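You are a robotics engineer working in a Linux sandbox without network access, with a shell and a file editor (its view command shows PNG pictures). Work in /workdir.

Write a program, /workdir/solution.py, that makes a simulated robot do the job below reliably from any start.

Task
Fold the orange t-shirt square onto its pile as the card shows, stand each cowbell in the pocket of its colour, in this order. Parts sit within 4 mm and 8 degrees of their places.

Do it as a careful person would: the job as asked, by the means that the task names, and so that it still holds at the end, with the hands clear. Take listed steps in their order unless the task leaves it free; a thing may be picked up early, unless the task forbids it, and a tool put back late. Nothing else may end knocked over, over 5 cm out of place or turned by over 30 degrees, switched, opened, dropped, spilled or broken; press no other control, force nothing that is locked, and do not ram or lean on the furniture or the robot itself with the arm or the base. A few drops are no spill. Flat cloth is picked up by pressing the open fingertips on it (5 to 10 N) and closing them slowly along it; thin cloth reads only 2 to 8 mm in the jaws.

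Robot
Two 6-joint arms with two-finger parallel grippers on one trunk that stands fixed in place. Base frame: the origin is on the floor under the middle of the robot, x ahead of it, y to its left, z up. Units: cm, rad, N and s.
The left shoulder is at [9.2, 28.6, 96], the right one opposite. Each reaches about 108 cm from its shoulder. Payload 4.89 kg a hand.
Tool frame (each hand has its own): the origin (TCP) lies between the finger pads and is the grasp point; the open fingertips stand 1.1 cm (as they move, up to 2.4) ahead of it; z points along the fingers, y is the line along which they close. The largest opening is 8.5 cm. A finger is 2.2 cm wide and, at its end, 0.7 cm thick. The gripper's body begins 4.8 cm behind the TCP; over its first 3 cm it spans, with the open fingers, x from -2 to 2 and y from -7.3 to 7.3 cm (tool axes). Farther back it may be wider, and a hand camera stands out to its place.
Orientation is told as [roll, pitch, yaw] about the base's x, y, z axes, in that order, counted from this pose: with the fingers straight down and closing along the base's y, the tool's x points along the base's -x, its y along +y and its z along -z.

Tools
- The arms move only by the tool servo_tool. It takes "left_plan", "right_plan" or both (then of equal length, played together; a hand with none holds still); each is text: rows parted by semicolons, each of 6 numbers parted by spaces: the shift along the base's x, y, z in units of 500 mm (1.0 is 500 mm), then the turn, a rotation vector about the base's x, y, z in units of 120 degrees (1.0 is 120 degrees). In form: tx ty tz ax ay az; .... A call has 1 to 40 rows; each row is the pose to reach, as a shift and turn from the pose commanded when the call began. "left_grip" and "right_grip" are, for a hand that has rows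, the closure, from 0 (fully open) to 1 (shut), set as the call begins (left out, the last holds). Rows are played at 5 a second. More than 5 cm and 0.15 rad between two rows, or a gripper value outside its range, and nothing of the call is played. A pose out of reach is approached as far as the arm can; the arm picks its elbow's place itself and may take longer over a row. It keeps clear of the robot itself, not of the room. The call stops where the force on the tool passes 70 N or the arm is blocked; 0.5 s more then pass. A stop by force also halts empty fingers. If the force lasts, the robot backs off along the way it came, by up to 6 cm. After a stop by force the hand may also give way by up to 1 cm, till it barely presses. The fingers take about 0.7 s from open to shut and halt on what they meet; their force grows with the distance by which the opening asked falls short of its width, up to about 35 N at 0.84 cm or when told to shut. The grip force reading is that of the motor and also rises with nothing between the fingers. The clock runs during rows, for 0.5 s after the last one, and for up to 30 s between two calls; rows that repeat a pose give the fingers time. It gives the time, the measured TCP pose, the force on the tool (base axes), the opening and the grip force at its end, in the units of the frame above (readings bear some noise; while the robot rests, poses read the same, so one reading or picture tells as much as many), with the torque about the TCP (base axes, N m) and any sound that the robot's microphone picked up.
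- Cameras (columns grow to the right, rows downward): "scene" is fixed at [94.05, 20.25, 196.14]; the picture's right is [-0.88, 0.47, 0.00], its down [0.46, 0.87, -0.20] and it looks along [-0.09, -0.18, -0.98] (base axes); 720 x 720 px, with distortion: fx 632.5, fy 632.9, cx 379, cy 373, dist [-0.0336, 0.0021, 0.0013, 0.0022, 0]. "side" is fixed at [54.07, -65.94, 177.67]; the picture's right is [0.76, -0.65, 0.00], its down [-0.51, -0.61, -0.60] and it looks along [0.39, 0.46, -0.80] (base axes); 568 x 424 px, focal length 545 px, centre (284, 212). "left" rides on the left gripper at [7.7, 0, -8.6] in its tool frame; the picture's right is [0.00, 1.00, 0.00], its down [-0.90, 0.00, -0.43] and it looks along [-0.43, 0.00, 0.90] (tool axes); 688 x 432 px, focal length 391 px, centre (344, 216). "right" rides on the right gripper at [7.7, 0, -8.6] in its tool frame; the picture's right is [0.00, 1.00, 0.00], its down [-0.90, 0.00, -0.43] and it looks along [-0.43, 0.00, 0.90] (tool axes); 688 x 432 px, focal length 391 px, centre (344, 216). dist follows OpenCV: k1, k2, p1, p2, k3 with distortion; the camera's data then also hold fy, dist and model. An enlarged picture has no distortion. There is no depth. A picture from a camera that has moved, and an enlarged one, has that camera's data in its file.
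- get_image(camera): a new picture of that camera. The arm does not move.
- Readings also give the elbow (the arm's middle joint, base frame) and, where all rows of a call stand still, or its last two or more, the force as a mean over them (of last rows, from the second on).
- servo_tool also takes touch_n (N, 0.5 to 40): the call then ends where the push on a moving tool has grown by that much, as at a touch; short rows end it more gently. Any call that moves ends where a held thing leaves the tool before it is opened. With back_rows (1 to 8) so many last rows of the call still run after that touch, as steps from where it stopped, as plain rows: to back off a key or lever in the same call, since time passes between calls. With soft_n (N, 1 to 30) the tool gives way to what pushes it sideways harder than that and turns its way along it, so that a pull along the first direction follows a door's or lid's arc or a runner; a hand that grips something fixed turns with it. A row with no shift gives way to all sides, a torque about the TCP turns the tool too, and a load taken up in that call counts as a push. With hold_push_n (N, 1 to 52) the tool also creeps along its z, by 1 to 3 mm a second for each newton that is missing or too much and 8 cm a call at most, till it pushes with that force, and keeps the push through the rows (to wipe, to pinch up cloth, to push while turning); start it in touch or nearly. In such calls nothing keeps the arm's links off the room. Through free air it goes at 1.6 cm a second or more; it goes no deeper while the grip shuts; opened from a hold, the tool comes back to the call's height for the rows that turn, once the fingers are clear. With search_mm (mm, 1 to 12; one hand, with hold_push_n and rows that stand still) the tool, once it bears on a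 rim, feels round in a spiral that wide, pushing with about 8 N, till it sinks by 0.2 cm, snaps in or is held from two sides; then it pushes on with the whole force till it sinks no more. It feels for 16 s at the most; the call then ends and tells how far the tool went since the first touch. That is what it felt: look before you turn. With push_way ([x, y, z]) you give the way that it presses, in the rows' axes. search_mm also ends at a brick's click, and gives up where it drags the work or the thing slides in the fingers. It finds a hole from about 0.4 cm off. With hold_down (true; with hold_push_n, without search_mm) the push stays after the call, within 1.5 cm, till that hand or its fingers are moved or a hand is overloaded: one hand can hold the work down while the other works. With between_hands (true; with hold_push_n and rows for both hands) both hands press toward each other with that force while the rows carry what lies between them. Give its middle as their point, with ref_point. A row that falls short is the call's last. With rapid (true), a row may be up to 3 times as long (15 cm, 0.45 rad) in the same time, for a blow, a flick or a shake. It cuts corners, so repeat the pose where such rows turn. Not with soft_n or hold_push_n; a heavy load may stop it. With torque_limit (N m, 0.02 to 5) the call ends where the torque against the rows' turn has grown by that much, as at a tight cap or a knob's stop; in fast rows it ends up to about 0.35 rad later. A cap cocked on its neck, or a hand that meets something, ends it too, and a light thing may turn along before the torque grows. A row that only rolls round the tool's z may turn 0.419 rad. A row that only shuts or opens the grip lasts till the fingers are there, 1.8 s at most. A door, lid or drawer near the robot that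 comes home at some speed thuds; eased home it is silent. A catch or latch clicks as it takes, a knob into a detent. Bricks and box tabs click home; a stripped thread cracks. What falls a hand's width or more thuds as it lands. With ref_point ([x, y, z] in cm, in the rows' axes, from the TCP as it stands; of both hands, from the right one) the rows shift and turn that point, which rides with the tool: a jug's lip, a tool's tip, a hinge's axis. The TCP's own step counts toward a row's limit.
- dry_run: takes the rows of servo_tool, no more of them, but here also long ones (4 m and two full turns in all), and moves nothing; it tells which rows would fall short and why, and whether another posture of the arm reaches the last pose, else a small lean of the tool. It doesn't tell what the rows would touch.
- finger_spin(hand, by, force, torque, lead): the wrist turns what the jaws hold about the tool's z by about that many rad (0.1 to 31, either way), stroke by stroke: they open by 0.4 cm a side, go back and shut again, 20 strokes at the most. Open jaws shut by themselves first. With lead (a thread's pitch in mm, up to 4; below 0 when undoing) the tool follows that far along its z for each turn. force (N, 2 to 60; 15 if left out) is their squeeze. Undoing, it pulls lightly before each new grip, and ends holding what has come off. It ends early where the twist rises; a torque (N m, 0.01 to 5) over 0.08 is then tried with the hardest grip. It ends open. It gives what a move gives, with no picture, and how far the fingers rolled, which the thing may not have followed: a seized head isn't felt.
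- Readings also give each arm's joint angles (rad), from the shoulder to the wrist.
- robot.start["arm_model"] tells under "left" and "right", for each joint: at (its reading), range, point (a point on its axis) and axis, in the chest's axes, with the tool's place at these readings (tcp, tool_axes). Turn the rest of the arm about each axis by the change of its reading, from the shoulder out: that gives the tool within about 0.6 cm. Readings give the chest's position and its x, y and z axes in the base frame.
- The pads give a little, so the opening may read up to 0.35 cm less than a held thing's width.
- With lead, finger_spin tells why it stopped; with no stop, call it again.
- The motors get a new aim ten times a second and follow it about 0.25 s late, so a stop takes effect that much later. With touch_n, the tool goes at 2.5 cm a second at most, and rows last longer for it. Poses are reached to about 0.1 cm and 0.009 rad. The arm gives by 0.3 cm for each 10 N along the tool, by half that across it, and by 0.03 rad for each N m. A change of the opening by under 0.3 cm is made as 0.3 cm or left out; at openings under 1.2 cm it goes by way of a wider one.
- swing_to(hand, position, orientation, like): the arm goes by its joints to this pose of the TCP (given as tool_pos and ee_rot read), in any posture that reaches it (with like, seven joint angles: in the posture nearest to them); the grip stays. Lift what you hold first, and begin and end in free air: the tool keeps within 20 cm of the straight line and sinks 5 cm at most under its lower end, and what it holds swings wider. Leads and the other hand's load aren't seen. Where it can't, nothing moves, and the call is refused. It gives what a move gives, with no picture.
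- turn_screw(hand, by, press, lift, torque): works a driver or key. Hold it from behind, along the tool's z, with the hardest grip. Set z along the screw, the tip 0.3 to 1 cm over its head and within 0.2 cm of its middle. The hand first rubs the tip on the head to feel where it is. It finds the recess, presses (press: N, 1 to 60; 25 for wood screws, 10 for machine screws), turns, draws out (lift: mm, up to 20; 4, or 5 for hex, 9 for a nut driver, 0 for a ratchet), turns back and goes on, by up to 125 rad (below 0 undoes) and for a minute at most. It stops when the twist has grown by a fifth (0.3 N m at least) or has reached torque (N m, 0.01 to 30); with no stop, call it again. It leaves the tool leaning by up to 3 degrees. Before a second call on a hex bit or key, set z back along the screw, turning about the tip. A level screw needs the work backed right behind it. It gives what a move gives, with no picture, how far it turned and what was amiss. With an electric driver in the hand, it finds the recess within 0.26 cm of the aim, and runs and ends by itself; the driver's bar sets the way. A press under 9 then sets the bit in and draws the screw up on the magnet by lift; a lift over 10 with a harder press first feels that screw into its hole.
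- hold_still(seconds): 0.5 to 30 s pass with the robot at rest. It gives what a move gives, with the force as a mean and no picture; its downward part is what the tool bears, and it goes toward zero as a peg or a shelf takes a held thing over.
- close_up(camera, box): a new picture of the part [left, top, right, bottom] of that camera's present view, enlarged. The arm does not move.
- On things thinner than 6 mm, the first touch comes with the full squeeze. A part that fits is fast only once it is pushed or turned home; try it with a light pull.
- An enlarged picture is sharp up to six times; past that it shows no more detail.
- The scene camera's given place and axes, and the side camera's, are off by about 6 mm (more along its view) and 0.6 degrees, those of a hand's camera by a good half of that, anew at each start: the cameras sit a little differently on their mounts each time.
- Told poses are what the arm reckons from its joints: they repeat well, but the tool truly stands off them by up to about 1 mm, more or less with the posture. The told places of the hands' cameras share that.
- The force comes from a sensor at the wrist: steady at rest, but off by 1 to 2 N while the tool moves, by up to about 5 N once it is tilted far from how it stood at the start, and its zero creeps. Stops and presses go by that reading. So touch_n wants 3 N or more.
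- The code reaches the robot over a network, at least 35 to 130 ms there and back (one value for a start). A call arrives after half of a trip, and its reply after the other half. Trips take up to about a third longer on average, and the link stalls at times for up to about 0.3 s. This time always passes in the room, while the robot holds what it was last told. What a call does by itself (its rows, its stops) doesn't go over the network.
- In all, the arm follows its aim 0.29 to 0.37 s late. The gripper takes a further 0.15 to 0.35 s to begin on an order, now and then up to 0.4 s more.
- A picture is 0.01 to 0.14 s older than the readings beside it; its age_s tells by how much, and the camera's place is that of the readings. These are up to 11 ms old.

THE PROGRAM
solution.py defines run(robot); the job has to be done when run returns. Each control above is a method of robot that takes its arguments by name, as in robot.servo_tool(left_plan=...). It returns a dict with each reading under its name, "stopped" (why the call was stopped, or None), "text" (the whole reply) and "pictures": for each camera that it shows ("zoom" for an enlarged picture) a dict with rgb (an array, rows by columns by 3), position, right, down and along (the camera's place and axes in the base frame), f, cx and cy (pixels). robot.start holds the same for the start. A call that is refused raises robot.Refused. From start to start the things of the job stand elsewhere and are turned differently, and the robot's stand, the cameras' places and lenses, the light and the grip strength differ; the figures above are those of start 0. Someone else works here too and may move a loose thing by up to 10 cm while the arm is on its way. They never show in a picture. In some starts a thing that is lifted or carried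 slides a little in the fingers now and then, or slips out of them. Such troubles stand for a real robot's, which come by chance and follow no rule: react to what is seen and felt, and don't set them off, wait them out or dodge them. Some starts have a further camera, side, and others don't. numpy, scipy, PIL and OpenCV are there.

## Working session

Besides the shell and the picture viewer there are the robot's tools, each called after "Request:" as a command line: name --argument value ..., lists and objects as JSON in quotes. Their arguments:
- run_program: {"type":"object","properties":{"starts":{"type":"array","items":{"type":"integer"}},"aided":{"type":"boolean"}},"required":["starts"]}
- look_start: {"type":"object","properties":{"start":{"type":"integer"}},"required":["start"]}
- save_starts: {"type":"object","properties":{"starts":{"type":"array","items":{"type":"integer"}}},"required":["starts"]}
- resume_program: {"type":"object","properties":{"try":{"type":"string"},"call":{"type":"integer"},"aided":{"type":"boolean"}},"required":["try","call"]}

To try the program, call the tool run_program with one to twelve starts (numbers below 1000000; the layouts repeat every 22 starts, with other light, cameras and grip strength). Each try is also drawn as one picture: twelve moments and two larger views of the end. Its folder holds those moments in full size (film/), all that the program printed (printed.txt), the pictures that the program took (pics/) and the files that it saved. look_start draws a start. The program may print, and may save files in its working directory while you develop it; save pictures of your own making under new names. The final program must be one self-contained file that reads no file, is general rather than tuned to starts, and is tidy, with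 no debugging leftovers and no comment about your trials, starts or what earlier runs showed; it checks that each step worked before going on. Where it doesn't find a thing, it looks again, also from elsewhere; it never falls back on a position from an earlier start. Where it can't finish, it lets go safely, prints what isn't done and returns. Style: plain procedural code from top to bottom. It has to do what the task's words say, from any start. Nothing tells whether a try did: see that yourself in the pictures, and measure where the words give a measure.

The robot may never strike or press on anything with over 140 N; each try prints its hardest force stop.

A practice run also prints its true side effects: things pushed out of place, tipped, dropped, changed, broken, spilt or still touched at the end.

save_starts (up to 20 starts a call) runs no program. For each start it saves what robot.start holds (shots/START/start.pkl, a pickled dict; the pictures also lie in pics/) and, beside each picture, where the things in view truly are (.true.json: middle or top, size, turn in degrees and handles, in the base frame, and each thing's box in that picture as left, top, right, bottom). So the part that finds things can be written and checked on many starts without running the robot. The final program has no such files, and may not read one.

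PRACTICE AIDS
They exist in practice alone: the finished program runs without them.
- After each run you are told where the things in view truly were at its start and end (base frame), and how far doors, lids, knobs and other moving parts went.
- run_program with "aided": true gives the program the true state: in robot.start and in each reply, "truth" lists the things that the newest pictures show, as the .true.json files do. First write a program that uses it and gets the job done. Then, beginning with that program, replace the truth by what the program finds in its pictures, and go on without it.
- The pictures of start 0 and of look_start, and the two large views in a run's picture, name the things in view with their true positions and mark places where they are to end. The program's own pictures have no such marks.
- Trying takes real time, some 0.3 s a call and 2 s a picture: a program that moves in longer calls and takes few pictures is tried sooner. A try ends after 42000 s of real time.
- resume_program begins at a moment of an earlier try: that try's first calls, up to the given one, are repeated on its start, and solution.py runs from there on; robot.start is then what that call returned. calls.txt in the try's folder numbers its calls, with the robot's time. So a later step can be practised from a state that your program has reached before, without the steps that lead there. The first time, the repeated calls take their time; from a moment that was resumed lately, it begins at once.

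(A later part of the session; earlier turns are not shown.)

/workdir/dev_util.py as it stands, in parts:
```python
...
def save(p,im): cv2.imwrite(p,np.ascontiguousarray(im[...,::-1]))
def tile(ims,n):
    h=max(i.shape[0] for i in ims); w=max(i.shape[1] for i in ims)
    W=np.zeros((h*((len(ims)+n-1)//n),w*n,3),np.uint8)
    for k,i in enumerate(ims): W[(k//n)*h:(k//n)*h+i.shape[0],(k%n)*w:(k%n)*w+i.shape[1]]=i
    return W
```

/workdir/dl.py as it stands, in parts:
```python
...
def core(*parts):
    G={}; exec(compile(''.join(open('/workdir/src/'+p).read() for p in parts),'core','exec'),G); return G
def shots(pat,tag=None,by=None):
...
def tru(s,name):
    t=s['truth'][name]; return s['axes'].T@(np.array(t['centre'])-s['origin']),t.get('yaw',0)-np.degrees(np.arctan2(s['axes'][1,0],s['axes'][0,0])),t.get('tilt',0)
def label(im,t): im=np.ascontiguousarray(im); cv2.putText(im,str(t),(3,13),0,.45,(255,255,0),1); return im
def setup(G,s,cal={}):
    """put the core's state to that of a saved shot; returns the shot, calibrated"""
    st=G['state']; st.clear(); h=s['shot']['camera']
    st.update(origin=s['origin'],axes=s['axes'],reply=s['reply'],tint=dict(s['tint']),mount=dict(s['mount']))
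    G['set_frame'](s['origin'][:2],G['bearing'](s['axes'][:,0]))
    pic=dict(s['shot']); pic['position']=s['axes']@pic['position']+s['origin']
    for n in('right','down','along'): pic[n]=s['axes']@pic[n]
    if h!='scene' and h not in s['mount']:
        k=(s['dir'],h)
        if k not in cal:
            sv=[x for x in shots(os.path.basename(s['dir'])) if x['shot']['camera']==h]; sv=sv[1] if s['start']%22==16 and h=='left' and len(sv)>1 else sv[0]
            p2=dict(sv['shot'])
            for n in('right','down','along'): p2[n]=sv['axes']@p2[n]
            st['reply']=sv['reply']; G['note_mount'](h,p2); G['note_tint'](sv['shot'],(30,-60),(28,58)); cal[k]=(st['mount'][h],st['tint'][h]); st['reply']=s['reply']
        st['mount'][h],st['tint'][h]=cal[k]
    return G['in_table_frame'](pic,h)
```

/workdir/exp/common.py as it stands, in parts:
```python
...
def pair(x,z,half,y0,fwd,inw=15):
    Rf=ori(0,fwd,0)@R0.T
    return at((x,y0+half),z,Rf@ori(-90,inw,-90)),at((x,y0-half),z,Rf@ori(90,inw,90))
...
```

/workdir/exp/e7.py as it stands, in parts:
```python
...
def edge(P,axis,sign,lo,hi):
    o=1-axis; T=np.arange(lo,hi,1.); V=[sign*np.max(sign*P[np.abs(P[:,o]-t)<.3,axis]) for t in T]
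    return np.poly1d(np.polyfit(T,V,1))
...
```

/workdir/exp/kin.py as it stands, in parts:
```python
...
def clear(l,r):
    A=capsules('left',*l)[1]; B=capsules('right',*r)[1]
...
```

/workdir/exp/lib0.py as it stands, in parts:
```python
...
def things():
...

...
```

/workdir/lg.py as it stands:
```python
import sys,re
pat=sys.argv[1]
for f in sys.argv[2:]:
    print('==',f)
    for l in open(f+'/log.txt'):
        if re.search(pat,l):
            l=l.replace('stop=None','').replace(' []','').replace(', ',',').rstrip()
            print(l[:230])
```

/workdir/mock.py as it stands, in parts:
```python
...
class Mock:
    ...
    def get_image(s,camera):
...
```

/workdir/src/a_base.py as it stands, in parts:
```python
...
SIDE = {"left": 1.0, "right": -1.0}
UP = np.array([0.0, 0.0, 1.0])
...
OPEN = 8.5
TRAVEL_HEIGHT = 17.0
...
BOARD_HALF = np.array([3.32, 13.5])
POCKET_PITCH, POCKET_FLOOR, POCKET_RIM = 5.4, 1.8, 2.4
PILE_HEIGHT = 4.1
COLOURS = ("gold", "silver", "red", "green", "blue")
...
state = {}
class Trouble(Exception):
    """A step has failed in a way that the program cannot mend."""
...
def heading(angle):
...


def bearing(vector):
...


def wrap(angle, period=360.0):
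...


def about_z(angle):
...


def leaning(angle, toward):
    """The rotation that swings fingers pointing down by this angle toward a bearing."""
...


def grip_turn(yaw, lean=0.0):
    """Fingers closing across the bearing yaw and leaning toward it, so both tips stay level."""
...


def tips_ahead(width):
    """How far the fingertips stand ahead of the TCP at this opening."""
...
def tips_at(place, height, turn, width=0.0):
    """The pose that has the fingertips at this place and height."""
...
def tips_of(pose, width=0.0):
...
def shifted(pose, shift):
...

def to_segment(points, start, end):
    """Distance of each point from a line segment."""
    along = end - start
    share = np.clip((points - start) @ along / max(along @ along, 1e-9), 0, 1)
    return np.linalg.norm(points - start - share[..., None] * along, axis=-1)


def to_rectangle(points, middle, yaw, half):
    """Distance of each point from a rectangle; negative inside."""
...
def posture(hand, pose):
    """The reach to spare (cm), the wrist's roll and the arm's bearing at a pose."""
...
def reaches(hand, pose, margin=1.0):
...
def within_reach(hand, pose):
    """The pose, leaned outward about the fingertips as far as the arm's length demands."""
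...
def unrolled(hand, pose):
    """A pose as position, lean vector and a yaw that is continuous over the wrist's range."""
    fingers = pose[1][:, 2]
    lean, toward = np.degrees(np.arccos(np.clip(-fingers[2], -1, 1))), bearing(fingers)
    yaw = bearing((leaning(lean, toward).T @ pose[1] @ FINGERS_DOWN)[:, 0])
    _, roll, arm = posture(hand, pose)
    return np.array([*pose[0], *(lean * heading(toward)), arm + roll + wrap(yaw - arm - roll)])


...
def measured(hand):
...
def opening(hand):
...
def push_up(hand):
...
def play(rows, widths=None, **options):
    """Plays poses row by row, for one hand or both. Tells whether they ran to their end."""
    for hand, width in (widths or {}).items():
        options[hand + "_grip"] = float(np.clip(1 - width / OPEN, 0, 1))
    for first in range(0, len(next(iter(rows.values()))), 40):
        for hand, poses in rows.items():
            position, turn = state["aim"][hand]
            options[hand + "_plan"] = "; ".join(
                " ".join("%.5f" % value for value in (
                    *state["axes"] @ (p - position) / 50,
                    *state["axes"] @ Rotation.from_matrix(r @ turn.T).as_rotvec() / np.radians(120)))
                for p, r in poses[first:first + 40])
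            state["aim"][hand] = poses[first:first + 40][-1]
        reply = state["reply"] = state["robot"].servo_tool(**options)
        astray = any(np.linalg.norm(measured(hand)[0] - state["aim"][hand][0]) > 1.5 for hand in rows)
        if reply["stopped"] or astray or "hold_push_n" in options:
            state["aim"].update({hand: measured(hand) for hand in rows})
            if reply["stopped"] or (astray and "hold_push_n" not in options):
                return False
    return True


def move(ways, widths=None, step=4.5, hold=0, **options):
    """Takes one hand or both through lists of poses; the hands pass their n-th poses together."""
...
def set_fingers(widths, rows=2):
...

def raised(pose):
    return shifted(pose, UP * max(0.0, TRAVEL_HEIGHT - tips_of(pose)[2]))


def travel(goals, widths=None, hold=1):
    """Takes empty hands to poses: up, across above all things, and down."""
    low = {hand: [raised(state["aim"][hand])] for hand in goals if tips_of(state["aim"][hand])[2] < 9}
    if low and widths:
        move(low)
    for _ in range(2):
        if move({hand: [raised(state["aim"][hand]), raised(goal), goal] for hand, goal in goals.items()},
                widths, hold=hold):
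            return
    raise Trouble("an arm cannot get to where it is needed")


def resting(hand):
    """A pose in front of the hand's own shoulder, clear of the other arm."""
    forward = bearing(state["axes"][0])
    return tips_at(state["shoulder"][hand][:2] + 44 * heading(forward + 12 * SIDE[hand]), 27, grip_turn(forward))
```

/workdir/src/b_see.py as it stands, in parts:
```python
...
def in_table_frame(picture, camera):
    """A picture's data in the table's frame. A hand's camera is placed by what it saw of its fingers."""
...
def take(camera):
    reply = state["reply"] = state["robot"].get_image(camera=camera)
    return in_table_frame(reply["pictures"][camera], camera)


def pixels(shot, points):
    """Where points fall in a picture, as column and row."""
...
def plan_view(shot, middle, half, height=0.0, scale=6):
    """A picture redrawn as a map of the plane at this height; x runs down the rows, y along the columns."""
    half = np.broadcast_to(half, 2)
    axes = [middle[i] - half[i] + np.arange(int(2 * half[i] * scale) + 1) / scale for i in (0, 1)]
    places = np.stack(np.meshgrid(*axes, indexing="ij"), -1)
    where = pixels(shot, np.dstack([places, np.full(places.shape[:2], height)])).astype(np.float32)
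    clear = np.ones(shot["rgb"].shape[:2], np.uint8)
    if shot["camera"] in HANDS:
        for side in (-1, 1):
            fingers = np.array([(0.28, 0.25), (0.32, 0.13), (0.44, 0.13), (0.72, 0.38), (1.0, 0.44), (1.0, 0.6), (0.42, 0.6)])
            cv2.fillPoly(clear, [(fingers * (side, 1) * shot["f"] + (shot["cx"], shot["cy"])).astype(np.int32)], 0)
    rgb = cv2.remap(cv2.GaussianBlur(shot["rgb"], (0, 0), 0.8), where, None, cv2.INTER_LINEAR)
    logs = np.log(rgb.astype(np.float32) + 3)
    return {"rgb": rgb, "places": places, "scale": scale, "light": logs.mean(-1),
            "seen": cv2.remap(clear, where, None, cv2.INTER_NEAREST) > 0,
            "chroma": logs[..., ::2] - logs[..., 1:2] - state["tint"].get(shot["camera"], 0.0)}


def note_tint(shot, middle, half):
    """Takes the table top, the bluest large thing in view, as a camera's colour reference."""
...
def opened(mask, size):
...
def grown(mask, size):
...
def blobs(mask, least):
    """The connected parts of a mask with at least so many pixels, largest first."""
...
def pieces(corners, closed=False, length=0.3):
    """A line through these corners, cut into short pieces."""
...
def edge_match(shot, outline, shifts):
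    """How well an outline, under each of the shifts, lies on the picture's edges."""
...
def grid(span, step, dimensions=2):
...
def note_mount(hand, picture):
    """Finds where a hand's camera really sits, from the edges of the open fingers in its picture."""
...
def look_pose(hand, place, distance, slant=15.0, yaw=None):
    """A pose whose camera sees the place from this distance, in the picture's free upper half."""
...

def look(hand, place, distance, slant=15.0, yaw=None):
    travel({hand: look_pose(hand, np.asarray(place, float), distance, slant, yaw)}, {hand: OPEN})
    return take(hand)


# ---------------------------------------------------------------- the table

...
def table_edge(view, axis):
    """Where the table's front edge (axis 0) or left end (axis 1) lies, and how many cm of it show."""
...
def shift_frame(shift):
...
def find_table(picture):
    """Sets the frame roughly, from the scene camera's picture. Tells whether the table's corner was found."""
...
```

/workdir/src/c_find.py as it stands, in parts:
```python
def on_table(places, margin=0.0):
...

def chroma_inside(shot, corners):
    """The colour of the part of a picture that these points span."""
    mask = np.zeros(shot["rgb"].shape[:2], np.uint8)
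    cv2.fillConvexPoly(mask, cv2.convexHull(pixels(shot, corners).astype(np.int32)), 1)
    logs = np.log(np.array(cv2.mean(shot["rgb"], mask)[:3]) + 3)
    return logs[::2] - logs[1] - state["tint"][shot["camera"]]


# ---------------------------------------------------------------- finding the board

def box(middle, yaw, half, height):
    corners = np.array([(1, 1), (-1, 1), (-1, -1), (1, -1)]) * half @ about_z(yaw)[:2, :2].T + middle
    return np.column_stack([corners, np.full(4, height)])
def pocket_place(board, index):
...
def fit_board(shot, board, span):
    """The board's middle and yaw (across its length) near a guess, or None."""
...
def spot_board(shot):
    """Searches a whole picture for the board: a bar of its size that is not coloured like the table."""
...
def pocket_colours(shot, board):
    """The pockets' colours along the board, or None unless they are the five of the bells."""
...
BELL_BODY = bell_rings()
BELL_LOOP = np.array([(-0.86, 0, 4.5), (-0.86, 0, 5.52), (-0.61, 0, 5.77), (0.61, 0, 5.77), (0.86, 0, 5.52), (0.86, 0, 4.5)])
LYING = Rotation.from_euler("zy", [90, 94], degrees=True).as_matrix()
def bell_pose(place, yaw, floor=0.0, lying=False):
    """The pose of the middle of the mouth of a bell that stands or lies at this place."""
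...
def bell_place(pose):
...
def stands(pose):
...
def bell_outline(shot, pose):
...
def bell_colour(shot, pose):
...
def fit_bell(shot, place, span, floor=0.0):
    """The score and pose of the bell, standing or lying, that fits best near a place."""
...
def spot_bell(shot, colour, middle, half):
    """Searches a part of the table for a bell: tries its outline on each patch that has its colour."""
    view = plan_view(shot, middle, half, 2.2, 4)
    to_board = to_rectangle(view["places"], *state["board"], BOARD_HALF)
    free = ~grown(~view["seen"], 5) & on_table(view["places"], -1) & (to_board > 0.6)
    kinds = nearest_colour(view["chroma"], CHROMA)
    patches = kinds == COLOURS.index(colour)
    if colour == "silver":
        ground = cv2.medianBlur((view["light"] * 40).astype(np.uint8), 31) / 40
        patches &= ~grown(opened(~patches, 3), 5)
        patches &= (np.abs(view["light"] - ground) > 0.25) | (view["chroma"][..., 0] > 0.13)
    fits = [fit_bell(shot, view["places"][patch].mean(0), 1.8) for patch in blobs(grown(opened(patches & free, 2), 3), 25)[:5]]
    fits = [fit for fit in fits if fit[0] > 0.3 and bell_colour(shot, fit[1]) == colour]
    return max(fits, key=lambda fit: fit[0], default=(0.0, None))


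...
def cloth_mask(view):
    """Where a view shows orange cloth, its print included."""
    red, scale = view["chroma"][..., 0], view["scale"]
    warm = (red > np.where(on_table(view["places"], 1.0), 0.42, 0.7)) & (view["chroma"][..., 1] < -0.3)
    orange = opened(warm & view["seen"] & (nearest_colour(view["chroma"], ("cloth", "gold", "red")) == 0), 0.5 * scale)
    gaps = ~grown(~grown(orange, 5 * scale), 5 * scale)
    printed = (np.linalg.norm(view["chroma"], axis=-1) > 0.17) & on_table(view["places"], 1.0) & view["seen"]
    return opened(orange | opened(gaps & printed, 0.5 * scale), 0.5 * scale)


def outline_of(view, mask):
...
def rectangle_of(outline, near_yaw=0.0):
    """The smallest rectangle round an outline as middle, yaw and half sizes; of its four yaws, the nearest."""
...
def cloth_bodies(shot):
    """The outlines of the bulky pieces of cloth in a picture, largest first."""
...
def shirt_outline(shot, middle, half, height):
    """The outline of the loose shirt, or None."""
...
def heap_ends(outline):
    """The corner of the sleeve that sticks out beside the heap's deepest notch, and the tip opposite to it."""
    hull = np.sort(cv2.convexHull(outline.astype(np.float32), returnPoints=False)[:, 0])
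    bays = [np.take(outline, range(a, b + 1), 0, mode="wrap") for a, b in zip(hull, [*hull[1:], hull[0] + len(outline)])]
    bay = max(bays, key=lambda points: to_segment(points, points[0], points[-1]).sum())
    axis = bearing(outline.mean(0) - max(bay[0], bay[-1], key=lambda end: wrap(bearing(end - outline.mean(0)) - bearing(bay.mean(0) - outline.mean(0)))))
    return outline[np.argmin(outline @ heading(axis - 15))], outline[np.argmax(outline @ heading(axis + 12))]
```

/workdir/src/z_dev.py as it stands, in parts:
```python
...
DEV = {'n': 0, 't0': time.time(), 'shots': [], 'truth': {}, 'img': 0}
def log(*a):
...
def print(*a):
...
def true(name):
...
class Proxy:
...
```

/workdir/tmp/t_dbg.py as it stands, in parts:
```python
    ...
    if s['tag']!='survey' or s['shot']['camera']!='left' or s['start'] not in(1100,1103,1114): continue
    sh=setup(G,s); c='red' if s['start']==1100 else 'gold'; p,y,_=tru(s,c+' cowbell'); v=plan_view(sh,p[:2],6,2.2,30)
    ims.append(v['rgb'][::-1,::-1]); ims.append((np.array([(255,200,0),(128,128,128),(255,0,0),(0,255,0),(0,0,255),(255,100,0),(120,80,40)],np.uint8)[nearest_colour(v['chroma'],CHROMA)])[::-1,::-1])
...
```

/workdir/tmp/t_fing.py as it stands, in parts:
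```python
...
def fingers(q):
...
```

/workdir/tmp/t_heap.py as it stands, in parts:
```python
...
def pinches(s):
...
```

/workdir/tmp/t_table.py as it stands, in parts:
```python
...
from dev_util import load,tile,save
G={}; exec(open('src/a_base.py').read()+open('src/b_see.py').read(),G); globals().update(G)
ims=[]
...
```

View /workdir/tmp/a.jpg

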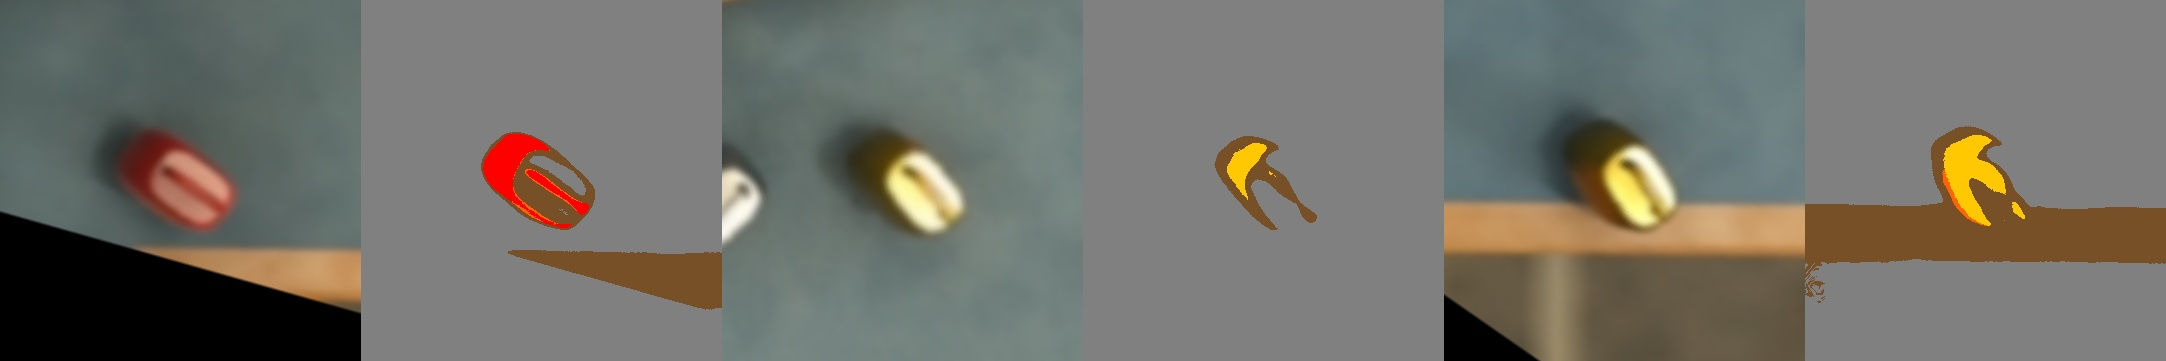

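```bash
cd /workdir; python3 - <<'E'
s=open('src/c_find.py').read()
a=s.index('def chroma_inside'); b=s.index('# ---------------------------------------------------------------- finding the board')
s=s[:a]+'''def chroma_inside(shot, corners):
    """The colour of the part of a picture that these points span. Its palest pixels, the glare, don't count."""
    mask = np.zeros(shot["rgb"].shape[:2], np.uint8)
    cv2.fillConvexPoly(mask, cv2.convexHull(pixels(shot, corners).astype(np.int32)), 1)
    if not mask.any():
        return np.zeros(2)
    rgb = shot["rgb"][mask > 0] + 3.0
    chroma = np.log(rgb[:, ::2] / rgb[:, 1:2]) - state["tint"][shot["camera"]]
    return np.median(chroma[np.argsort(-np.linalg.norm(chroma, axis=1))[:len(chroma) // 2 + 1]], 0)


'''+s[b:]
s=s.replace("fit[0] > 0.3 and","fit[0] > 0.38 and").replace("blobs(grown(opened(patches & free, 2), 3), 25)[:5]","blobs(grown(opened(patches & free, 2), 3), 18)[:5]")
open('src/c_find.py','w').write(s)
s=open('src/b_see.py').read()
s=s.replace('''    reply = state["reply"] = state["robot"].get_image(camera=camera)
    return in_table_frame(reply["pictures"][camera], camera)
''','''    """A new picture. A hand's first one, of the table and with open fingers, calibrates its camera."""
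    reply = state["reply"] = state["robot"].get_image(camera=camera)
    picture = reply["pictures"][camera]
    if camera not in state["tint"]:
        note_mount(camera, picture)
        note_tint(in_table_frame(picture, camera), (30, -60), (28, 58))
    return in_table_frame(picture, camera)
''')
open('src/b_see.py','w').write(s)
s=open('dl.py').read()
s=s.replace("sv=sv[1] if s['start']%22==16 and h=='left' and len(sv)>1 else sv[0]","sv=sv[-1] if s['start']%22==16 and h=='left' else sv[0]")
open('dl.py','w').write(s)
E
sed -i "s/^    sh=setup(G,s)$/    if s['start']==1116 and s['shot']['camera']=='left': continue\n    sh=setup(G,s)/" tmp/t_find.py; ./py.sh tmp/t_find.py | grep -v cloth | grep -v 'survey2' ; ./py.sh tmp/t_dbg.py
cat > tmp/t_heap2.py <<'E'
from dl import *
G=core('a_base.py','b_see.py','c_find.py'); globals().update(G)
exec(open('tmp/t_heap.py').read().split("ims=[]")[1].split("if __name__")[0])
ims=[]
for s in shots('012_*',tag='heap'):
    sh=setup(G,s); c=tru(s,'orange t-shirt')[0][:2]; pl,pr,th=pinches(s)
    p,y,_=tru(s,'pile1'); state['pile']=(p[:2],y+90,np.array([10.9,9.3])); p,y,_=tru(s,'prize board'); state['board']=(p[:2],y)
    O=shirt_outline(sh,c,19,0.8); A,C=heap_ends(O); ax=bearing(C-A); M=about_z(ax)[:2,:2]
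    print(s['start'],round(np.linalg.norm(C-A),1),np.round((pl-A)@M,1),np.round((pr-C)@M,1),round(wrap(th-ax),1))
    v=plan_view(sh,c,17,height=0.8,scale=10); o=v['rgb'].copy(); P=lambda q:((q-v['places'][0,0])*10)[...,::-1].astype(np.int32)
    cv2.polylines(o,[P(O)],True,(0,255,0),1)
    for q in(A,C): cv2.circle(o,tuple(map(int,P(q))),4,(255,0,255),-1)
    ims.append(label(o[::-1,::-1],s['start']))
save('tmp/a.jpg',tile(ims,6))
E
./py.sh tmp/t_heap2.py
```

```text
1100 survey left board ([-0.1, 0.0], np.float64(-0.2), 'gsrgb') | gol 0.72 0.1 | sil 0.46 0.1 | red 0.75 0.1 | gre 0.00 - (out) | blu 0.59 0.1 0.8
1103 survey left board ([-0.1, -0.3], np.float64(-0.6), 'gsrgb') | gol 0.69 0.3 | sil 0.56 0.2 | red 0.63 0.3 | gre 0.00 - (out) | blu 0.56 0.3 0.9
1104 survey left board ([-0.1, 0.1], np.float64(0.0), 'gsrgb') | gol 0.73 0.2 | sil 0.00 - (out) | red 0.69 0.1 | gre 0.53 0.2 | blu 0.56 0.3 0.9
1108 survey left board ([0.3, 0.2], np.float64(-0.5), 'gsrgb') | gol 0.73 0.2 | sil 0.56 0.3 | red 0.68 0.3 | gre 0.47 0.2 | blu 0.62 0.4 0.9
1110 survey left board ([-0.0, 0.4], np.float64(0.0), 'bgrsg') | gol 0.74 0.3 | sil 0.57 0.3 | red 0.63 0.3 | gre 0.58 0.4 | blu 0.00 - (out) 0.8
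1111 survey left board ([0.0, -0.2], np.float64(-0.3), 'bgrsg') | gol 0.72 0.2 | sil 0.48 0.2 | red 0.66 0.2 | gre 0.00 - (out) | blu 0.60 0.2 0.8
1113 survey left board ([0.1, -0.1], np.float64(-0.0), 'gsrgb') | gol 0.76 0.2 | sil 0.00 - (out) | red 0.67 0.2 | gre 0.61 0.2 | blu 0.55 0.1 0.8
1114 survey left board ([0.1, -0.0], np.float64(-0.2), 'gsrgb') | gol 0.64 0.0 | sil 0.52 0.1 | red 0.69 0.0 | gre 0.00 - (out) | blu 0.56 0.1 0.9
1116 survey right board ([-0.0, 0.1], np.float64(0.2), 'bgrsg') | gol 0.75 0.1 | sil 0.58 0.1 | red 0.68 0.1 | gre 0.59 0.2 | blu 0.61 0.1 0.9
1118 survey left board ([0.1, 0.2], np.float64(-0.3), 'gsrgb') | gol 0.64 0.1 | sil 0.54 0.3 | red 0.69 0.2 | gre 0.52 0.3 | blu 0.59 0.2 0.9
1119 survey left board ([0.1, 0.3], np.float64(0.1), 'gsrgb') | gol 0.73 0.4 | sil 0.00 - (out) | red 0.72 0.3 | gre 0.59 0.3 | blu 0.62 0.2 0.9
1121 survey left board ([-0.3, -0.3], np.float64(0.2), 'bgrsg') | gol 0.73 0.4 | sil 0.52 0.4 | red 0.00 - (out) | gre 0.57 0.4 | blu 0.57 0.4 0.9
[  3.2275531  -31.88050242   2.9       ] 0.752394493566891 red [ 1.03691856 -0.23621113]
[ 11.85755261 -26.11823974   2.9       ] 0.6855384225871562 gold [ 0.31595051 -0.89863589]
[  3.21473968 -31.61330936   2.9       ] 0.642039869859858 gold [ 0.46081531 -1.30379871]
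('blue', 'bell') [-0.38  0.5 ] [-0.6   0.39] [-0.18  0.58]
('blue', 'hover') [-0.56  0.58] [-0.67  0.52] [-0.32  0.64]
('blue', 'lying') [-0.51  0.51] [-0.57  0.49] [-0.44  0.54]
('gold', 'bell') [ 0.49 -1.58] [ 0.45 -1.75] [ 0.56 -1.48]
('gold', 'hover') [ 0.55 -1.61] [ 0.46 -1.93] [ 0.66 -1.41]
('gold', 'lying') [ 0.46 -1.44] [ 0.4  -1.55] [ 0.49 -1.23]
('green', 'bell') [-0.61 -0.75] [-0.81 -0.87] [-0.51 -0.69]
('green', 'hover') [-0.78 -0.84] [-0.92 -0.9 ] [-0.64 -0.8 ]
('green', 'lying') [-0.7  -0.79] [-0.8  -0.84] [-0.54 -0.69]
('red', 'bell') [ 1.42 -0.29] [ 1.26 -0.38] [ 1.66 -0.23]
('red', 'hover') [ 1.69 -0.31] [ 1.64 -0.42] [ 1.78 -0.24]
('red', 'lying') [ 1.6  -0.33] [ 1.59 -0.34] [ 1.62 -0.32]
('silver', 'bell') [ 0.2  -0.15] [ 0.19 -0.17] [ 0.23 -0.14]
('silver', 'hover') [ 0.21 -0.14] [ 0.18 -0.25] [ 0.28 -0.09]
('silver', 'lying') [ 0.2  -0.14] [ 0.19 -0.15] [ 0.2  -0.12]
1100 22.7 [ 1.8 -1.9] [-1.4  0.9] 85.7
1103 23.0 [ 2.  -2.4] [-1.6  0.9] 87.1
1104 22.9 [ 2.1 -2.1] [-1.3  0.8] 86.1
1108 34.1 [13.2 -0.5] [-1.3  1.3] 82.6
1110 22.8 [ 2.3 -2. ] [-1.2  1.2] 86.8
1111 22.7 [ 2.4 -2. ] [-0.8  0.9] 86.0
1113 23.2 [ 2.3 -2.3] [-1.5  1.1] 87.3
1114 22.9 [ 2.2 -2.2] [-1.2  0.9] 86.2
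1116 23.2 [ 2.1 -2.1] [-1.6  1. ] 86.6
1118 22.9 [ 2.4 -2.1] [-1.1  1.2] 86.9
1119 22.7 [ 1.9 -2.3] [-1.4  1.1] 87.1
1121 23.0 [ 2.4 -1.9] [-1.1  1. ] 85.9
```

View /workdir/tmp/a.jpg

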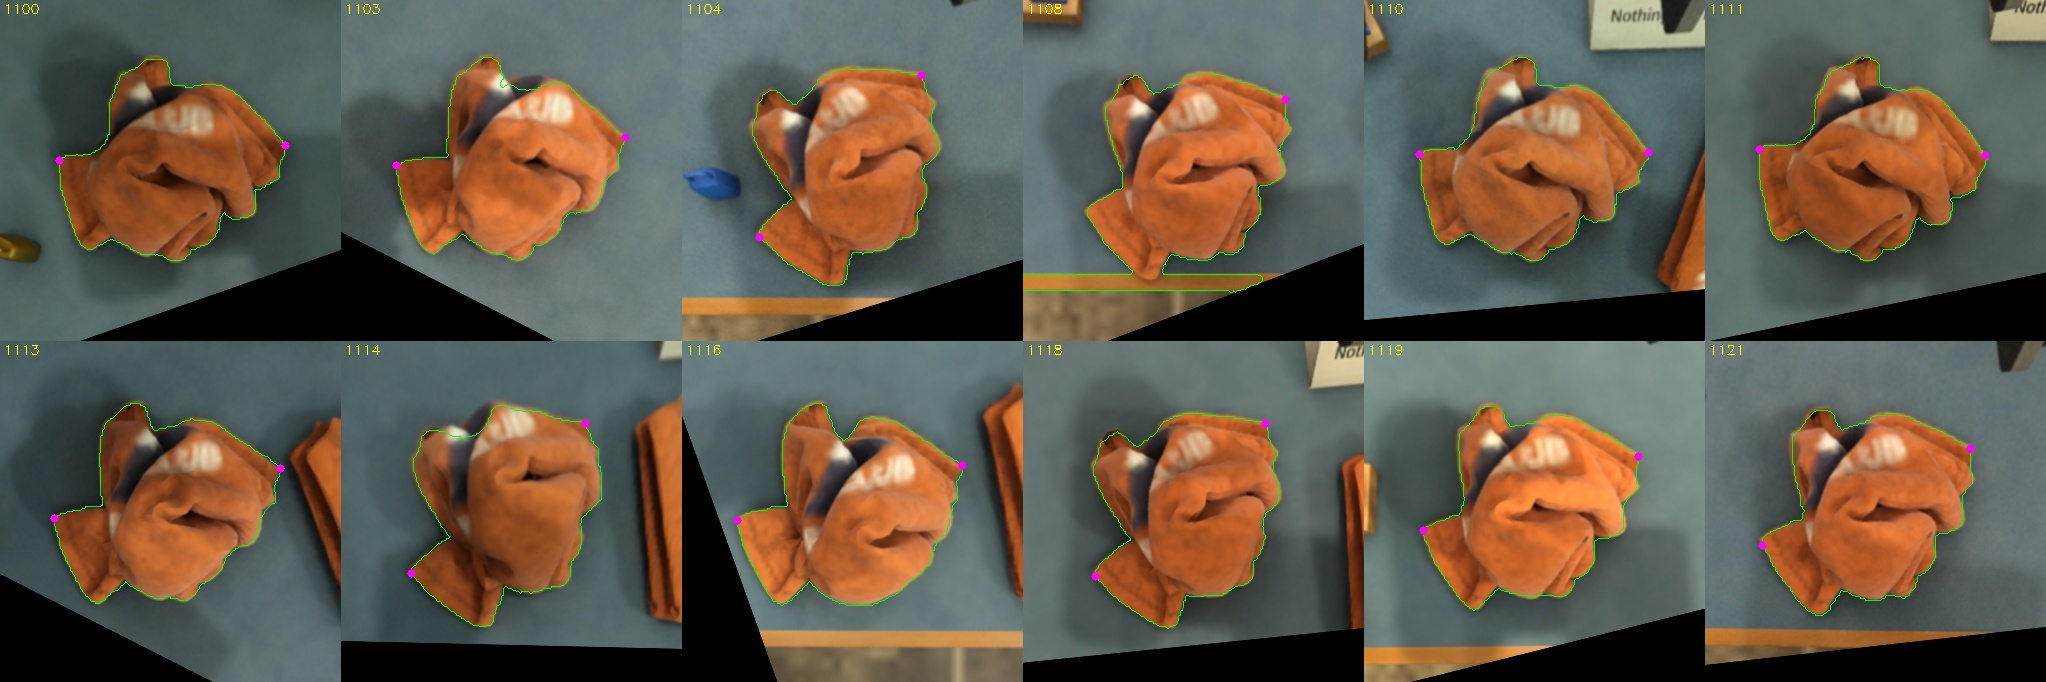

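```bash
cd /workdir; python3 lg.py '^(down|shut|press|on) ' runs/011_start797 runs/011_start819 runs/011_start863 | sed 's/real=[0-9]*//' | cut -c1-170
```

```text
== runs/011_start797
down t=22.4   l [71.55,6.53,76.49] F[0.7,0.3,5.1] w5.08 g0.2 r [79.83,-12.22,76.61] F[0.4,-1.1,5.4] w5.04 g0.8
shut t=26.8   l [71.53,6.55,76.83] F[0.6,-1.9,5.4] w0.43 g26.5 r [79.76,-12.27,76.84] F[-0.4,0.3,5.7] w0.28 g26.4
down t=46.0   l [59.72,9.94,76.67] F[-0.2,-0.3,11.2] w3.6 g1.8 r [82.63,13.71,76.49] F[-0.3,0.1,5.3] w4.61 g0.3
shut t=48.8   l [59.69,9.9,76.78] F[0.2,-1.8,13.1] w0.28 g26.9 r [82.68,13.69,76.72] F[0.7,0.5,5.2] w0.2 g26.5
down t=77.1   l [79.94,18.72,76.59] F[0.4,0.5,1.9] w3.51 g0.1 r [88.09,-10.41,76.55] F[-0.6,-0.4,3.2] w3.51 g0.9
shut t=79.6   l [79.93,18.74,76.65] F[-0.8,0.0,4.7] w0.24 g26.6 r [88.07,-10.4,76.65] F[-0.7,-0.2,4.3] w0.24 g27.5
down t=96.4   l [72.14,-21.22,76.73] F[-0.6,0.4,2.4] w3.79 g0.0 r [57.64,-22.18,76.69] F[1.3,1.2,8.1] w3.88 g0.4
shut t=99.0   l [72.12,-21.2,76.74] F[-0.4,0.6,1.3] w0.2 g26.7 r [57.61,-22.15,76.7] F[1.0,2.4,7.2] w0.2 g26.1
on t=122.1   l [59.14,14.2,78.66] F[0.1,0.4,0.3] w0.0 g20.9 r [72.53,2.95,78.7] F[-0.4,-2.4,0.2] w0.0 g21.9
press t=124.1   l [59.32,14.04,77.63] F[-0.3,0.6,0.5] w0.0 g21.2 r [72.45,3.06,78.06] F[-0.5,-2.1,0.2] w0.0 g21.8
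press z [59.70664599 13.73230451 75.28141993] [72.05608377  3.383502   75.7147545 ]
down t=142.4   l [52.01,29.98,99.95] F[0.0,-0.6,0.4] w8.48 g0.1 r [70.82,-5.18,76.46] F[-2.3,2.6,12.5] w5.73 g4.4
shut t=144.7   l [52.01,29.98,99.95] F[-0.1,-0.5,0.3] w8.48 g0.1 r [70.96,-5.2,77.04] F[-0.1,1.6,14.8] w0.56 g27.1
== runs/011_start819
down t=23.5   l [71.52,6.56,76.53] F[0.3,0.1,6.9] w5.04 g1.2 r [79.85,-12.28,76.65] F[-0.6,-0.9,7.3] w5.08 g1.8
shut t=27.2   l [71.5,6.55,76.86] F[-0.3,-1.9,6.9] w0.39 g33.0 r [79.82,-12.3,76.9] F[-0.9,1.3,6.3] w0.23 g32.4
down t=46.6   l [59.52,10.02,76.74] F[2.0,-1.1,15.3] w3.61 g2.0 r [82.31,13.4,76.61] F[1.0,-1.3,8.3] w4.6 g1.4
shut t=50.4   l [59.43,9.97,76.89] F[1.5,-3.9,17.8] w0.23 g32.7 r [82.34,13.31,76.75] F[0.8,-2.6,7.9] w0.23 g24.9
down t=78.2   l [81.27,18.18,76.59] F[0.9,0.5,4.4] w3.47 g0.2 r [88.65,-11.35,76.55] F[-0.3,-0.3,3.6] w3.47 g0.8
shut t=80.7   l [81.24,18.12,76.71] F[-0.7,-0.7,5.2] w0.21 g32.7 r [88.64,-11.32,76.66] F[-0.8,-0.1,4.5] w0.21 g32.9
down t=96.8   l [71.25,-22.13,76.77] F[0.0,-0.3,3.4] w3.84 g0.1 r [56.62,-21.58,76.71] F[1.2,-2.3,12.6] w3.89 g1.8
shut t=99.3   l [71.26,-22.11,76.79] F[0.3,0.2,2.7] w0.21 g33.4 r [56.61,-21.49,76.81] F[2.8,0.7,13.0] w0.21 g33.0
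on t=122.2   l [60.39,14.29,78.65] F[-0.1,-0.6,1.4] w0.0 g24.4 r [73.11,2.46,78.66] F[-0.2,0.6,0.3] w0.0 g24.0
press t=124.2   l [60.6,14.04,77.34] F[-0.8,0.3,4.8] w0.0 g24.2 r [72.95,2.69,77.29] F[0.9,-0.7,7.7] w0.0 g23.8
press z [60.95787702 13.71019284 74.98986143] [72.59944274  3.02371986 74.9393106 ]
down t=141.5   l [51.92,29.98,99.58] F[0.1,-0.3,0.1] w8.51 g0.1 r [69.42,-5.67,76.59] F[-0.7,4.1,16.1] w4.76 g4.9
shut t=144.6   l [51.91,29.96,99.59] F[0.1,-0.6,0.1] w8.51 g0.0 r [69.46,-5.88,76.85] F[-1.0,0.1,18.5] w1.68 g22.0
== runs/011_start863
down t=22.1   l [71.54,6.55,76.44] F[-0.3,0.6,5.6] w5.08 g0.8 r [79.85,-12.27,76.6] F[0.7,-0.4,6.3] w5.04 g1.1
shut t=26.1   l [71.51,6.57,76.78] F[-1.3,-0.6,8.3] w0.44 g24.4 r [79.82,-12.25,76.86] F[0.3,1.9,6.9] w0.23 g24.2
down t=46.7   l [57.79,12.97,76.64] F[0.6,-0.6,12.0] w3.59 g1.1 r [82.58,13.33,76.75] F[-1.2,-1.5,10.4] w4.51 g2.4
shut t=50.1   l [57.77,12.94,76.68] F[0.0,-3.4,12.0] w0.27 g23.9 r [82.62,13.27,76.99] F[1.3,-2.4,11.8] w0.44 g23.7
down t=78.1   l [80.22,18.71,76.53] F[1.3,0.3,3.6] w3.57 g0.2 r [86.46,-9.25,76.54] F[0.0,-0.6,3.4] w3.49 g0.5
shut t=80.3   l [80.2,18.69,76.64] F[1.3,0.6,5.4] w0.23 g24.0 r [86.44,-9.23,76.6] F[-0.8,-0.4,4.6] w0.27 g24.3
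down t=96.6   l [71.35,-21.93,76.63] F[0.9,0.2,2.4] w4.51 g0.1 r [56.69,-21.75,76.66] F[0.1,-0.6,14.7] w4.56 g2.1
shut t=99.0   l [71.29,-22.04,76.72] F[0.7,-0.5,1.6] w0.21 g23.9 r [56.67,-21.66,76.73] F[2.4,1.4,13.6] w0.32 g23.7
on t=123.5   l [54.41,8.56,75.65] F[0.7,0.0,0.4] w8.53 g0.0 r [76.21,8.51,75.39] F[0.1,0.7,0.3] w8.48 g0.0
down t=143.2   l [52.07,30.08,100.09] F[1.2,-0.3,1.2] w8.53 g0.1 r [72.55,-1.92,76.61] F[-0.4,0.4,0.3] w6.49 g0.1
shut t=145.7   l [52.07,30.08,100.09] F[1.4,-0.1,1.0] w8.53 g0.1 r [72.59,-2.02,77.21] F[-0.7,0.7,1.9] w0.84 g23.6
```

```bash
cd /workdir; python3 - <<'E'
s=open('src/b_see.py').read()
s=s.replace('''    return {"rgb": rgb, "places": places, "scale": scale, "light": logs.mean(-1),''','''    eye = shot["position"]
    return {"rgb": rgb, "places": places, "scale": scale, "light": logs.mean(-1),
            "behind": eye[:2] + (places - eye[:2]) * eye[2] / (eye[2] - height),''')
a=s.index('def look(hand'); b=s.index('# ---------------------------------------------------------------- the table')
s=s[:a]+'''def look(place, distance, slant=15.0, yaw=None, hand=None):
    """A picture of a place, by default from the nearer hand; the other hand gets out of the way."""
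    place = np.asarray(place, float)
    hand = hand or nearer_hand(place)
    travel({hand: look_pose(hand, place, distance, slant, yaw)}, {hand: OPEN})
    return take(hand)


'''+s[b:]
open('src/b_see.py','w').write(s)
s=open('src/a_base.py').read()
a=s.index('def raised(pose)')
s=s[:a]+'''def raised(pose):
    return shifted(pose, UP * max(0.0, TRAVEL_HEIGHT - tips_of(pose)[2]))


def backed(pose, distance):
    return shifted(pose, -pose[1][:, 2] * distance)


def resting(hand):
    """A pose in front of the hand's own shoulder, clear of the other arm."""
    forward = bearing(state["axes"][0])
    return tips_at(state["shoulder"][hand][:2] + 44 * heading(forward + 12 * SIDE[hand]), 27, grip_turn(forward))


def nearer_hand(place):
    return min(HANDS, key=lambda hand: np.linalg.norm(place - state["shoulder"][hand][:2]) - 6 * SIDE[hand])


def travel(goals, widths=None, hold=1):
    """Takes empty hands to poses: up, across above all things, and down. A hand with no goal goes to rest."""
    goals = {hand: goals.get(hand, resting(hand)) for hand in HANDS
             if hand in goals or np.linalg.norm(state["aim"][hand][0] - resting(hand)[0]) > 2}
    low = {hand: [raised(state["aim"][hand])] for hand in goals if tips_of(state["aim"][hand])[2] < 7}
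    if low and widths:
        move(low)
    if not move({hand: [raised(state["aim"][hand]), raised(goal), goal] for hand, goal in goals.items()}, widths, hold=hold):
        for hand in HANDS:
            move({hand: [raised(state["aim"][hand]), resting(hand)]})
        if not all(move({hand: [raised(goal), goal]}, hold=hold) for hand, goal in goals.items()):
            raise Trouble("an arm cannot get to where it is needed")
'''
s=s.replace('''        if reply["stopped"] or astray or "hold_push_n" in options:''','''        if reply["stopped"] or astray or "hold_push_n" in options:''')
s=s.replace('''    for hand, width in (widths or {}).items():
        options[hand + "_grip"] = float(np.clip(1 - width / OPEN, 0, 1))
''','''    for hand, width in (widths or {}).items():
        options[hand + "_grip"] = float(np.clip(1 - width / OPEN, 0, 1))
''')
s=s.replace('''def to_segment(''','''def carried(pose, start, end):
    """Where a pose gets to when it rides along from the pose start to the pose end."""
    turn = end[1] @ start[1].T
    return end[0] + turn @ (pose[0] - start[0]), turn @ pose[1]


def lean_of(turn):
    return np.degrees(np.arccos(np.clip(-turn[2, 2], -1, 1)))


def to_segment(''')
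s=s.replace('''    fingers = pose[1][:, 2]
    lean, toward = np.degrees(np.arccos(np.clip(-fingers[2], -1, 1))), bearing(fingers)
''','''    lean, toward = lean_of(pose[1]), bearing(pose[1][:, 2])
''')
open('src/a_base.py','w').write(s)
s=open('src/c_find.py').read()
s=s.replace('''    warm = (red > np.where(on_table(view["places"], 1.0), 0.42, 0.7)) & (view["chroma"][..., 1] < -0.3)''','''    inland = on_table(view["behind"], 0.6) & view["seen"]
    warm = (red > np.where(inland, 0.42, 0.72)) & (view["chroma"][..., 1] < -0.3)''')
s=s.replace('''> 0.17) & on_table(view["places"], 1.0) & view["seen"]''','''> 0.17) & inland''')
s=s.replace('''    axis = bearing(outline.mean(0) - max(bay[0], bay[-1], key=lambda end: wrap(bearing(end - outline.mean(0)) - bearing(bay.mean(0) - outline.mean(0)))))
''','''    middle = outline.mean(0)
    sleeve = max(bay[0], bay[-1], key=lambda end: wrap(bearing(end - middle) - bearing(bay.mean(0) - middle)))
    axis = bearing(middle - sleeve)
''')
s+='''

def pile_rectangle(shot, middle):
    """The pile's top as a rectangle whose yaw points from the print to the collar, or None."""
    view = plan_view(shot, middle, 26, PILE_HEIGHT - 0.8, 5)
    mask = cloth_mask(view)
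    for hole in blobs(~mask, 1)[1:]:
        mask |= hole
    parts = [rectangle_of(outline_of(view, part)) for part in blobs(opened(mask, 9 * 5), 250 * 25)]
    if not parts:
        return None
    middle, yaw, half = min(parts, key=lambda part: np.linalg.norm(part[0] - middle))
    inside = to_rectangle(view["places"], middle, yaw, half) < -1.5
    printed = view["places"][inside & (view["chroma"][..., 0] < 0.4)]
    yaws = yaw + np.array([0, 180]) + 90 * (half[1] > half[0])
    away = middle - printed.mean(0) if len(printed) else heading(0)
    return middle, wrap(max(yaws, key=lambda angle: away @ heading(angle))), np.sort(half)[::-1]


# ---------------------------------------------------------------- surveys

def spot_bell_on_board(shot, colour):
    fits = [fit_bell(shot, pocket_place(state["board"], index), 3.0, POCKET_RIM - 0.3) for index in range(5)]
    fits = [fit for fit in fits if fit[0] > 0.38 and bell_colour(shot, fit[1]) == colour]
    return max(fits, key=lambda fit: fit[0], default=(0.0, None))


def survey(shot=None):
    """Finds the board and every bell that isn't in its pocket, from further viewpoints while one is missing."""
    views = [((16, -24), 54, 0.0), ((42, -24), 50, 0.0), ((18, -56), 50, None), ((10, -12), 36, None),
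             ((10, -38), 36, None), ((30, -12), 36, None), ((30, -38), 36, None), ((22, -85), 50, None)]
    board, bells = None, {}
    for index, (place, distance, yaw) in enumerate(views):
        if index or shot is None:
            shot = look(place, distance, yaw=yaw)
        if board is None:
            board = spot_board(shot)
            if board is None:
                continue
            note_board(shot, board)
            bells = {colour: pocket_pose(colour) for colour in state["seated"]}
        for colour in set(COLOURS) - set(bells):
            pose = spot_bell(shot, colour, place, (30, 40))[1]
            if pose is None and index in (3, 4, 5, 6):
                pose = spot_bell_on_board(shot, colour)[1]
            if pose is not None:
                bells[colour] = pose
        if len(bells) == len(COLOURS):
            break
    if board is None or "pockets" not in state:
        raise Trouble("the board with the pockets cannot be found")
    state["bells"] = bells


def note_board(shot, board):
    """Keeps the board's pose, always counted from the same end, and on first sight its pockets' colours."""
    if "pockets" in state:
        board = board[0], state["board"][1] + wrap(board[1] - state["board"][1], 180)
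    elif pocket_colours(shot, board):
        state["pockets"] = pocket_colours(shot, board)
    state["board"] = board


def pocket_pose(colour):
    return bell_pose(pocket_place(state["board"], state["pockets"].index(colour)), state["board"][1], POCKET_FLOOR)


def survey_cloth():
    """Finds the pile and the loose shirt; the pile is the bigger of the two."""
    for place, distance in (((20, -80), 54), ((18, -70), 60), ((22, -95), 50)):
        bodies = cloth_bodies(look(place, distance, yaw=0.0, hand="right"))
        if len(bodies) >= 2:
            state["pile"], state["heap"] = rectangle_of(bodies[0]), bodies[1]
            return
    raise Trouble("the shirt and its pile cannot be found")


def first_survey():
    """Finds the table, puts the frame on its corner as a hand's camera sees it, and finds the things."""
    if not find_table(state["robot"].start["pictures"]["scene"]):
        travel({})
        if not find_table(state["robot"].get_image(camera="scene")["pictures"]["scene"]):
            raise Trouble("the table cannot be found")
    shot = look((16, -24), 54, yaw=0.0)
    edges = table_edge(plan_view(shot, (0, -25), (7, 22)), 0), table_edge(plan_view(shot, (22, 0), (18, 7)), 1)
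    shift = np.array([offset if length > 12 else 0.0 for offset, length in edges])
    shift_frame(shift)
    survey(dict(shot, position=shot["position"] - (*shift, 0)))
    survey_cloth()
'''
open('src/c_find.py','w').write(s)
E
cat > src/d_things.py <<'E'


# ---------------------------------------------------------------- room for the hand

def slab(middle, yaw, half, height):
    """Points all over a level rectangle."""
    local = np.stack(np.meshgrid(*[np.linspace(-size, size, int(2 * size) + 2) for size in half]), -1).reshape(-1, 2)
    return np.column_stack([local @ about_z(yaw)[:2, :2].T + middle, np.full(len(local), height)])


def obstacles(without):
    """Points on all things on the table but one."""
    bell = np.vstack([BELL_BODY[::2], (BELL_BODY[:24:2] + BELL_BODY[24:48:2]) / 2, BELL_LOOP])
    parts = [bell @ pose[1].T + pose[0] for colour, pose in state["bells"].items() if colour != without]
    parts.append(slab(*state["pile"], PILE_HEIGHT + 2.5))
    if without != "board":
        parts += [slab(*state["board"], BOARD_HALF, height) for height in (1.2, POCKET_RIM)]
    if "heap" in state:
        middle = state["heap"].mean(0)
        parts += [np.insert(middle + (state["heap"][::2] - middle) * size, 2, height, 1)
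                  for size, height in ((1.3, 0.8), (1.0, 3.0), (0.8, 6.0))]
    return np.vstack(parts)


def hand_boxes(width):
    """Middles and half sizes of boxes round the pads, the links, the body, the wrist and the camera."""
    ahead = tips_ahead(width)
    return (np.array([(0, 0, ahead - 1.9), (0, 0, ahead - 5.5), (0, 0, -6.4), (0, 0, -18), (7.0, 0, -9.5)]),
            np.array([(1.1, width / 2 + 0.75, 1.9), (1.4, width / 2 + 2.5, 1.7), (2.0, 5.6 + width / 5, 1.6),
                      (4.2, 4.4, 10), (2.8, 3.0, 2.2)]))


def over_table(pose, width):
    middles, halves = hand_boxes(width)
    return (pose[0][2] + middles @ pose[1][2] - halves @ np.abs(pose[1][2])).min()


def has_room(hand, pose, width, points):
    """Whether the hand reaches a pose and touches neither the table nor any of the points there."""
    if lean_of(pose[1]) > 56 or over_table(pose, width) < 0.15 or not reaches(hand, pose):
        return False
    middles, halves = hand_boxes(width)
    local = (points[np.linalg.norm(points - pose[0], axis=1) < 22] - pose[0]) @ pose[1]
    return np.linalg.norm(np.maximum(np.abs(local[:, None] - middles) - halves, 0), axis=-1).min(initial=9) > 0.4


def awkwardness(hand, pose):
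    """A cost for a pose: rolled far, near the end of the reach or over on the other arm's side."""
    spare, roll, _ = posture(hand, pose)
    return max(0, abs(roll) - 60) / 20 + max(0, 6 - spare) / 2 + 3 * (hand != nearer_hand(pose[0][:2]))


# ---------------------------------------------------------------- carrying bells

def bell_grasps(pose):
    """Ways to hold a bell, the best first, as hand, pose and the bell's width between the fingers."""
    if stands(pose):
        yaw = bearing(pose[1][:, 0])
        kinds = [(yaw + turn, lean, along, (2.5, 3.6)[turn % 180 > 0], 4 * (turn % 180 > 0) + abs(lean) / 6 + 3 * (along > 3))
                 for turn in (0, 90, 180, 270) for lean in (0, 14, -14, 26, -26, 36) for along in (2.7, 3.6)]
    else:
        mouth = bearing(-pose[1][:, 2])
        kinds = [(mouth + turn, lean, 2.4, 3.6, cost) for turn, lean, cost in (
            (0, 37, 0), (180, -50, 0), (0, 0, 5), (180, 0, 5), (0, 20, 8), (180, 25, 8), (180, 37, 10))]
    found = []
    for yaw, lean, along, width, cost in kinds:
        turn, point = grip_turn(yaw, lean), pose[0] + along * pose[1][:, 2]
        grasp = tips_at(point, point[2], turn, width - 0.4)
        floor = pose[0][2] - 1.25 * (not stands(pose))
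        grasp = backed(grasp, -1.0 + max(0.0, floor + 0.3 - over_table(backed(grasp, -1.0), 2.5)) / -turn[2, 2])
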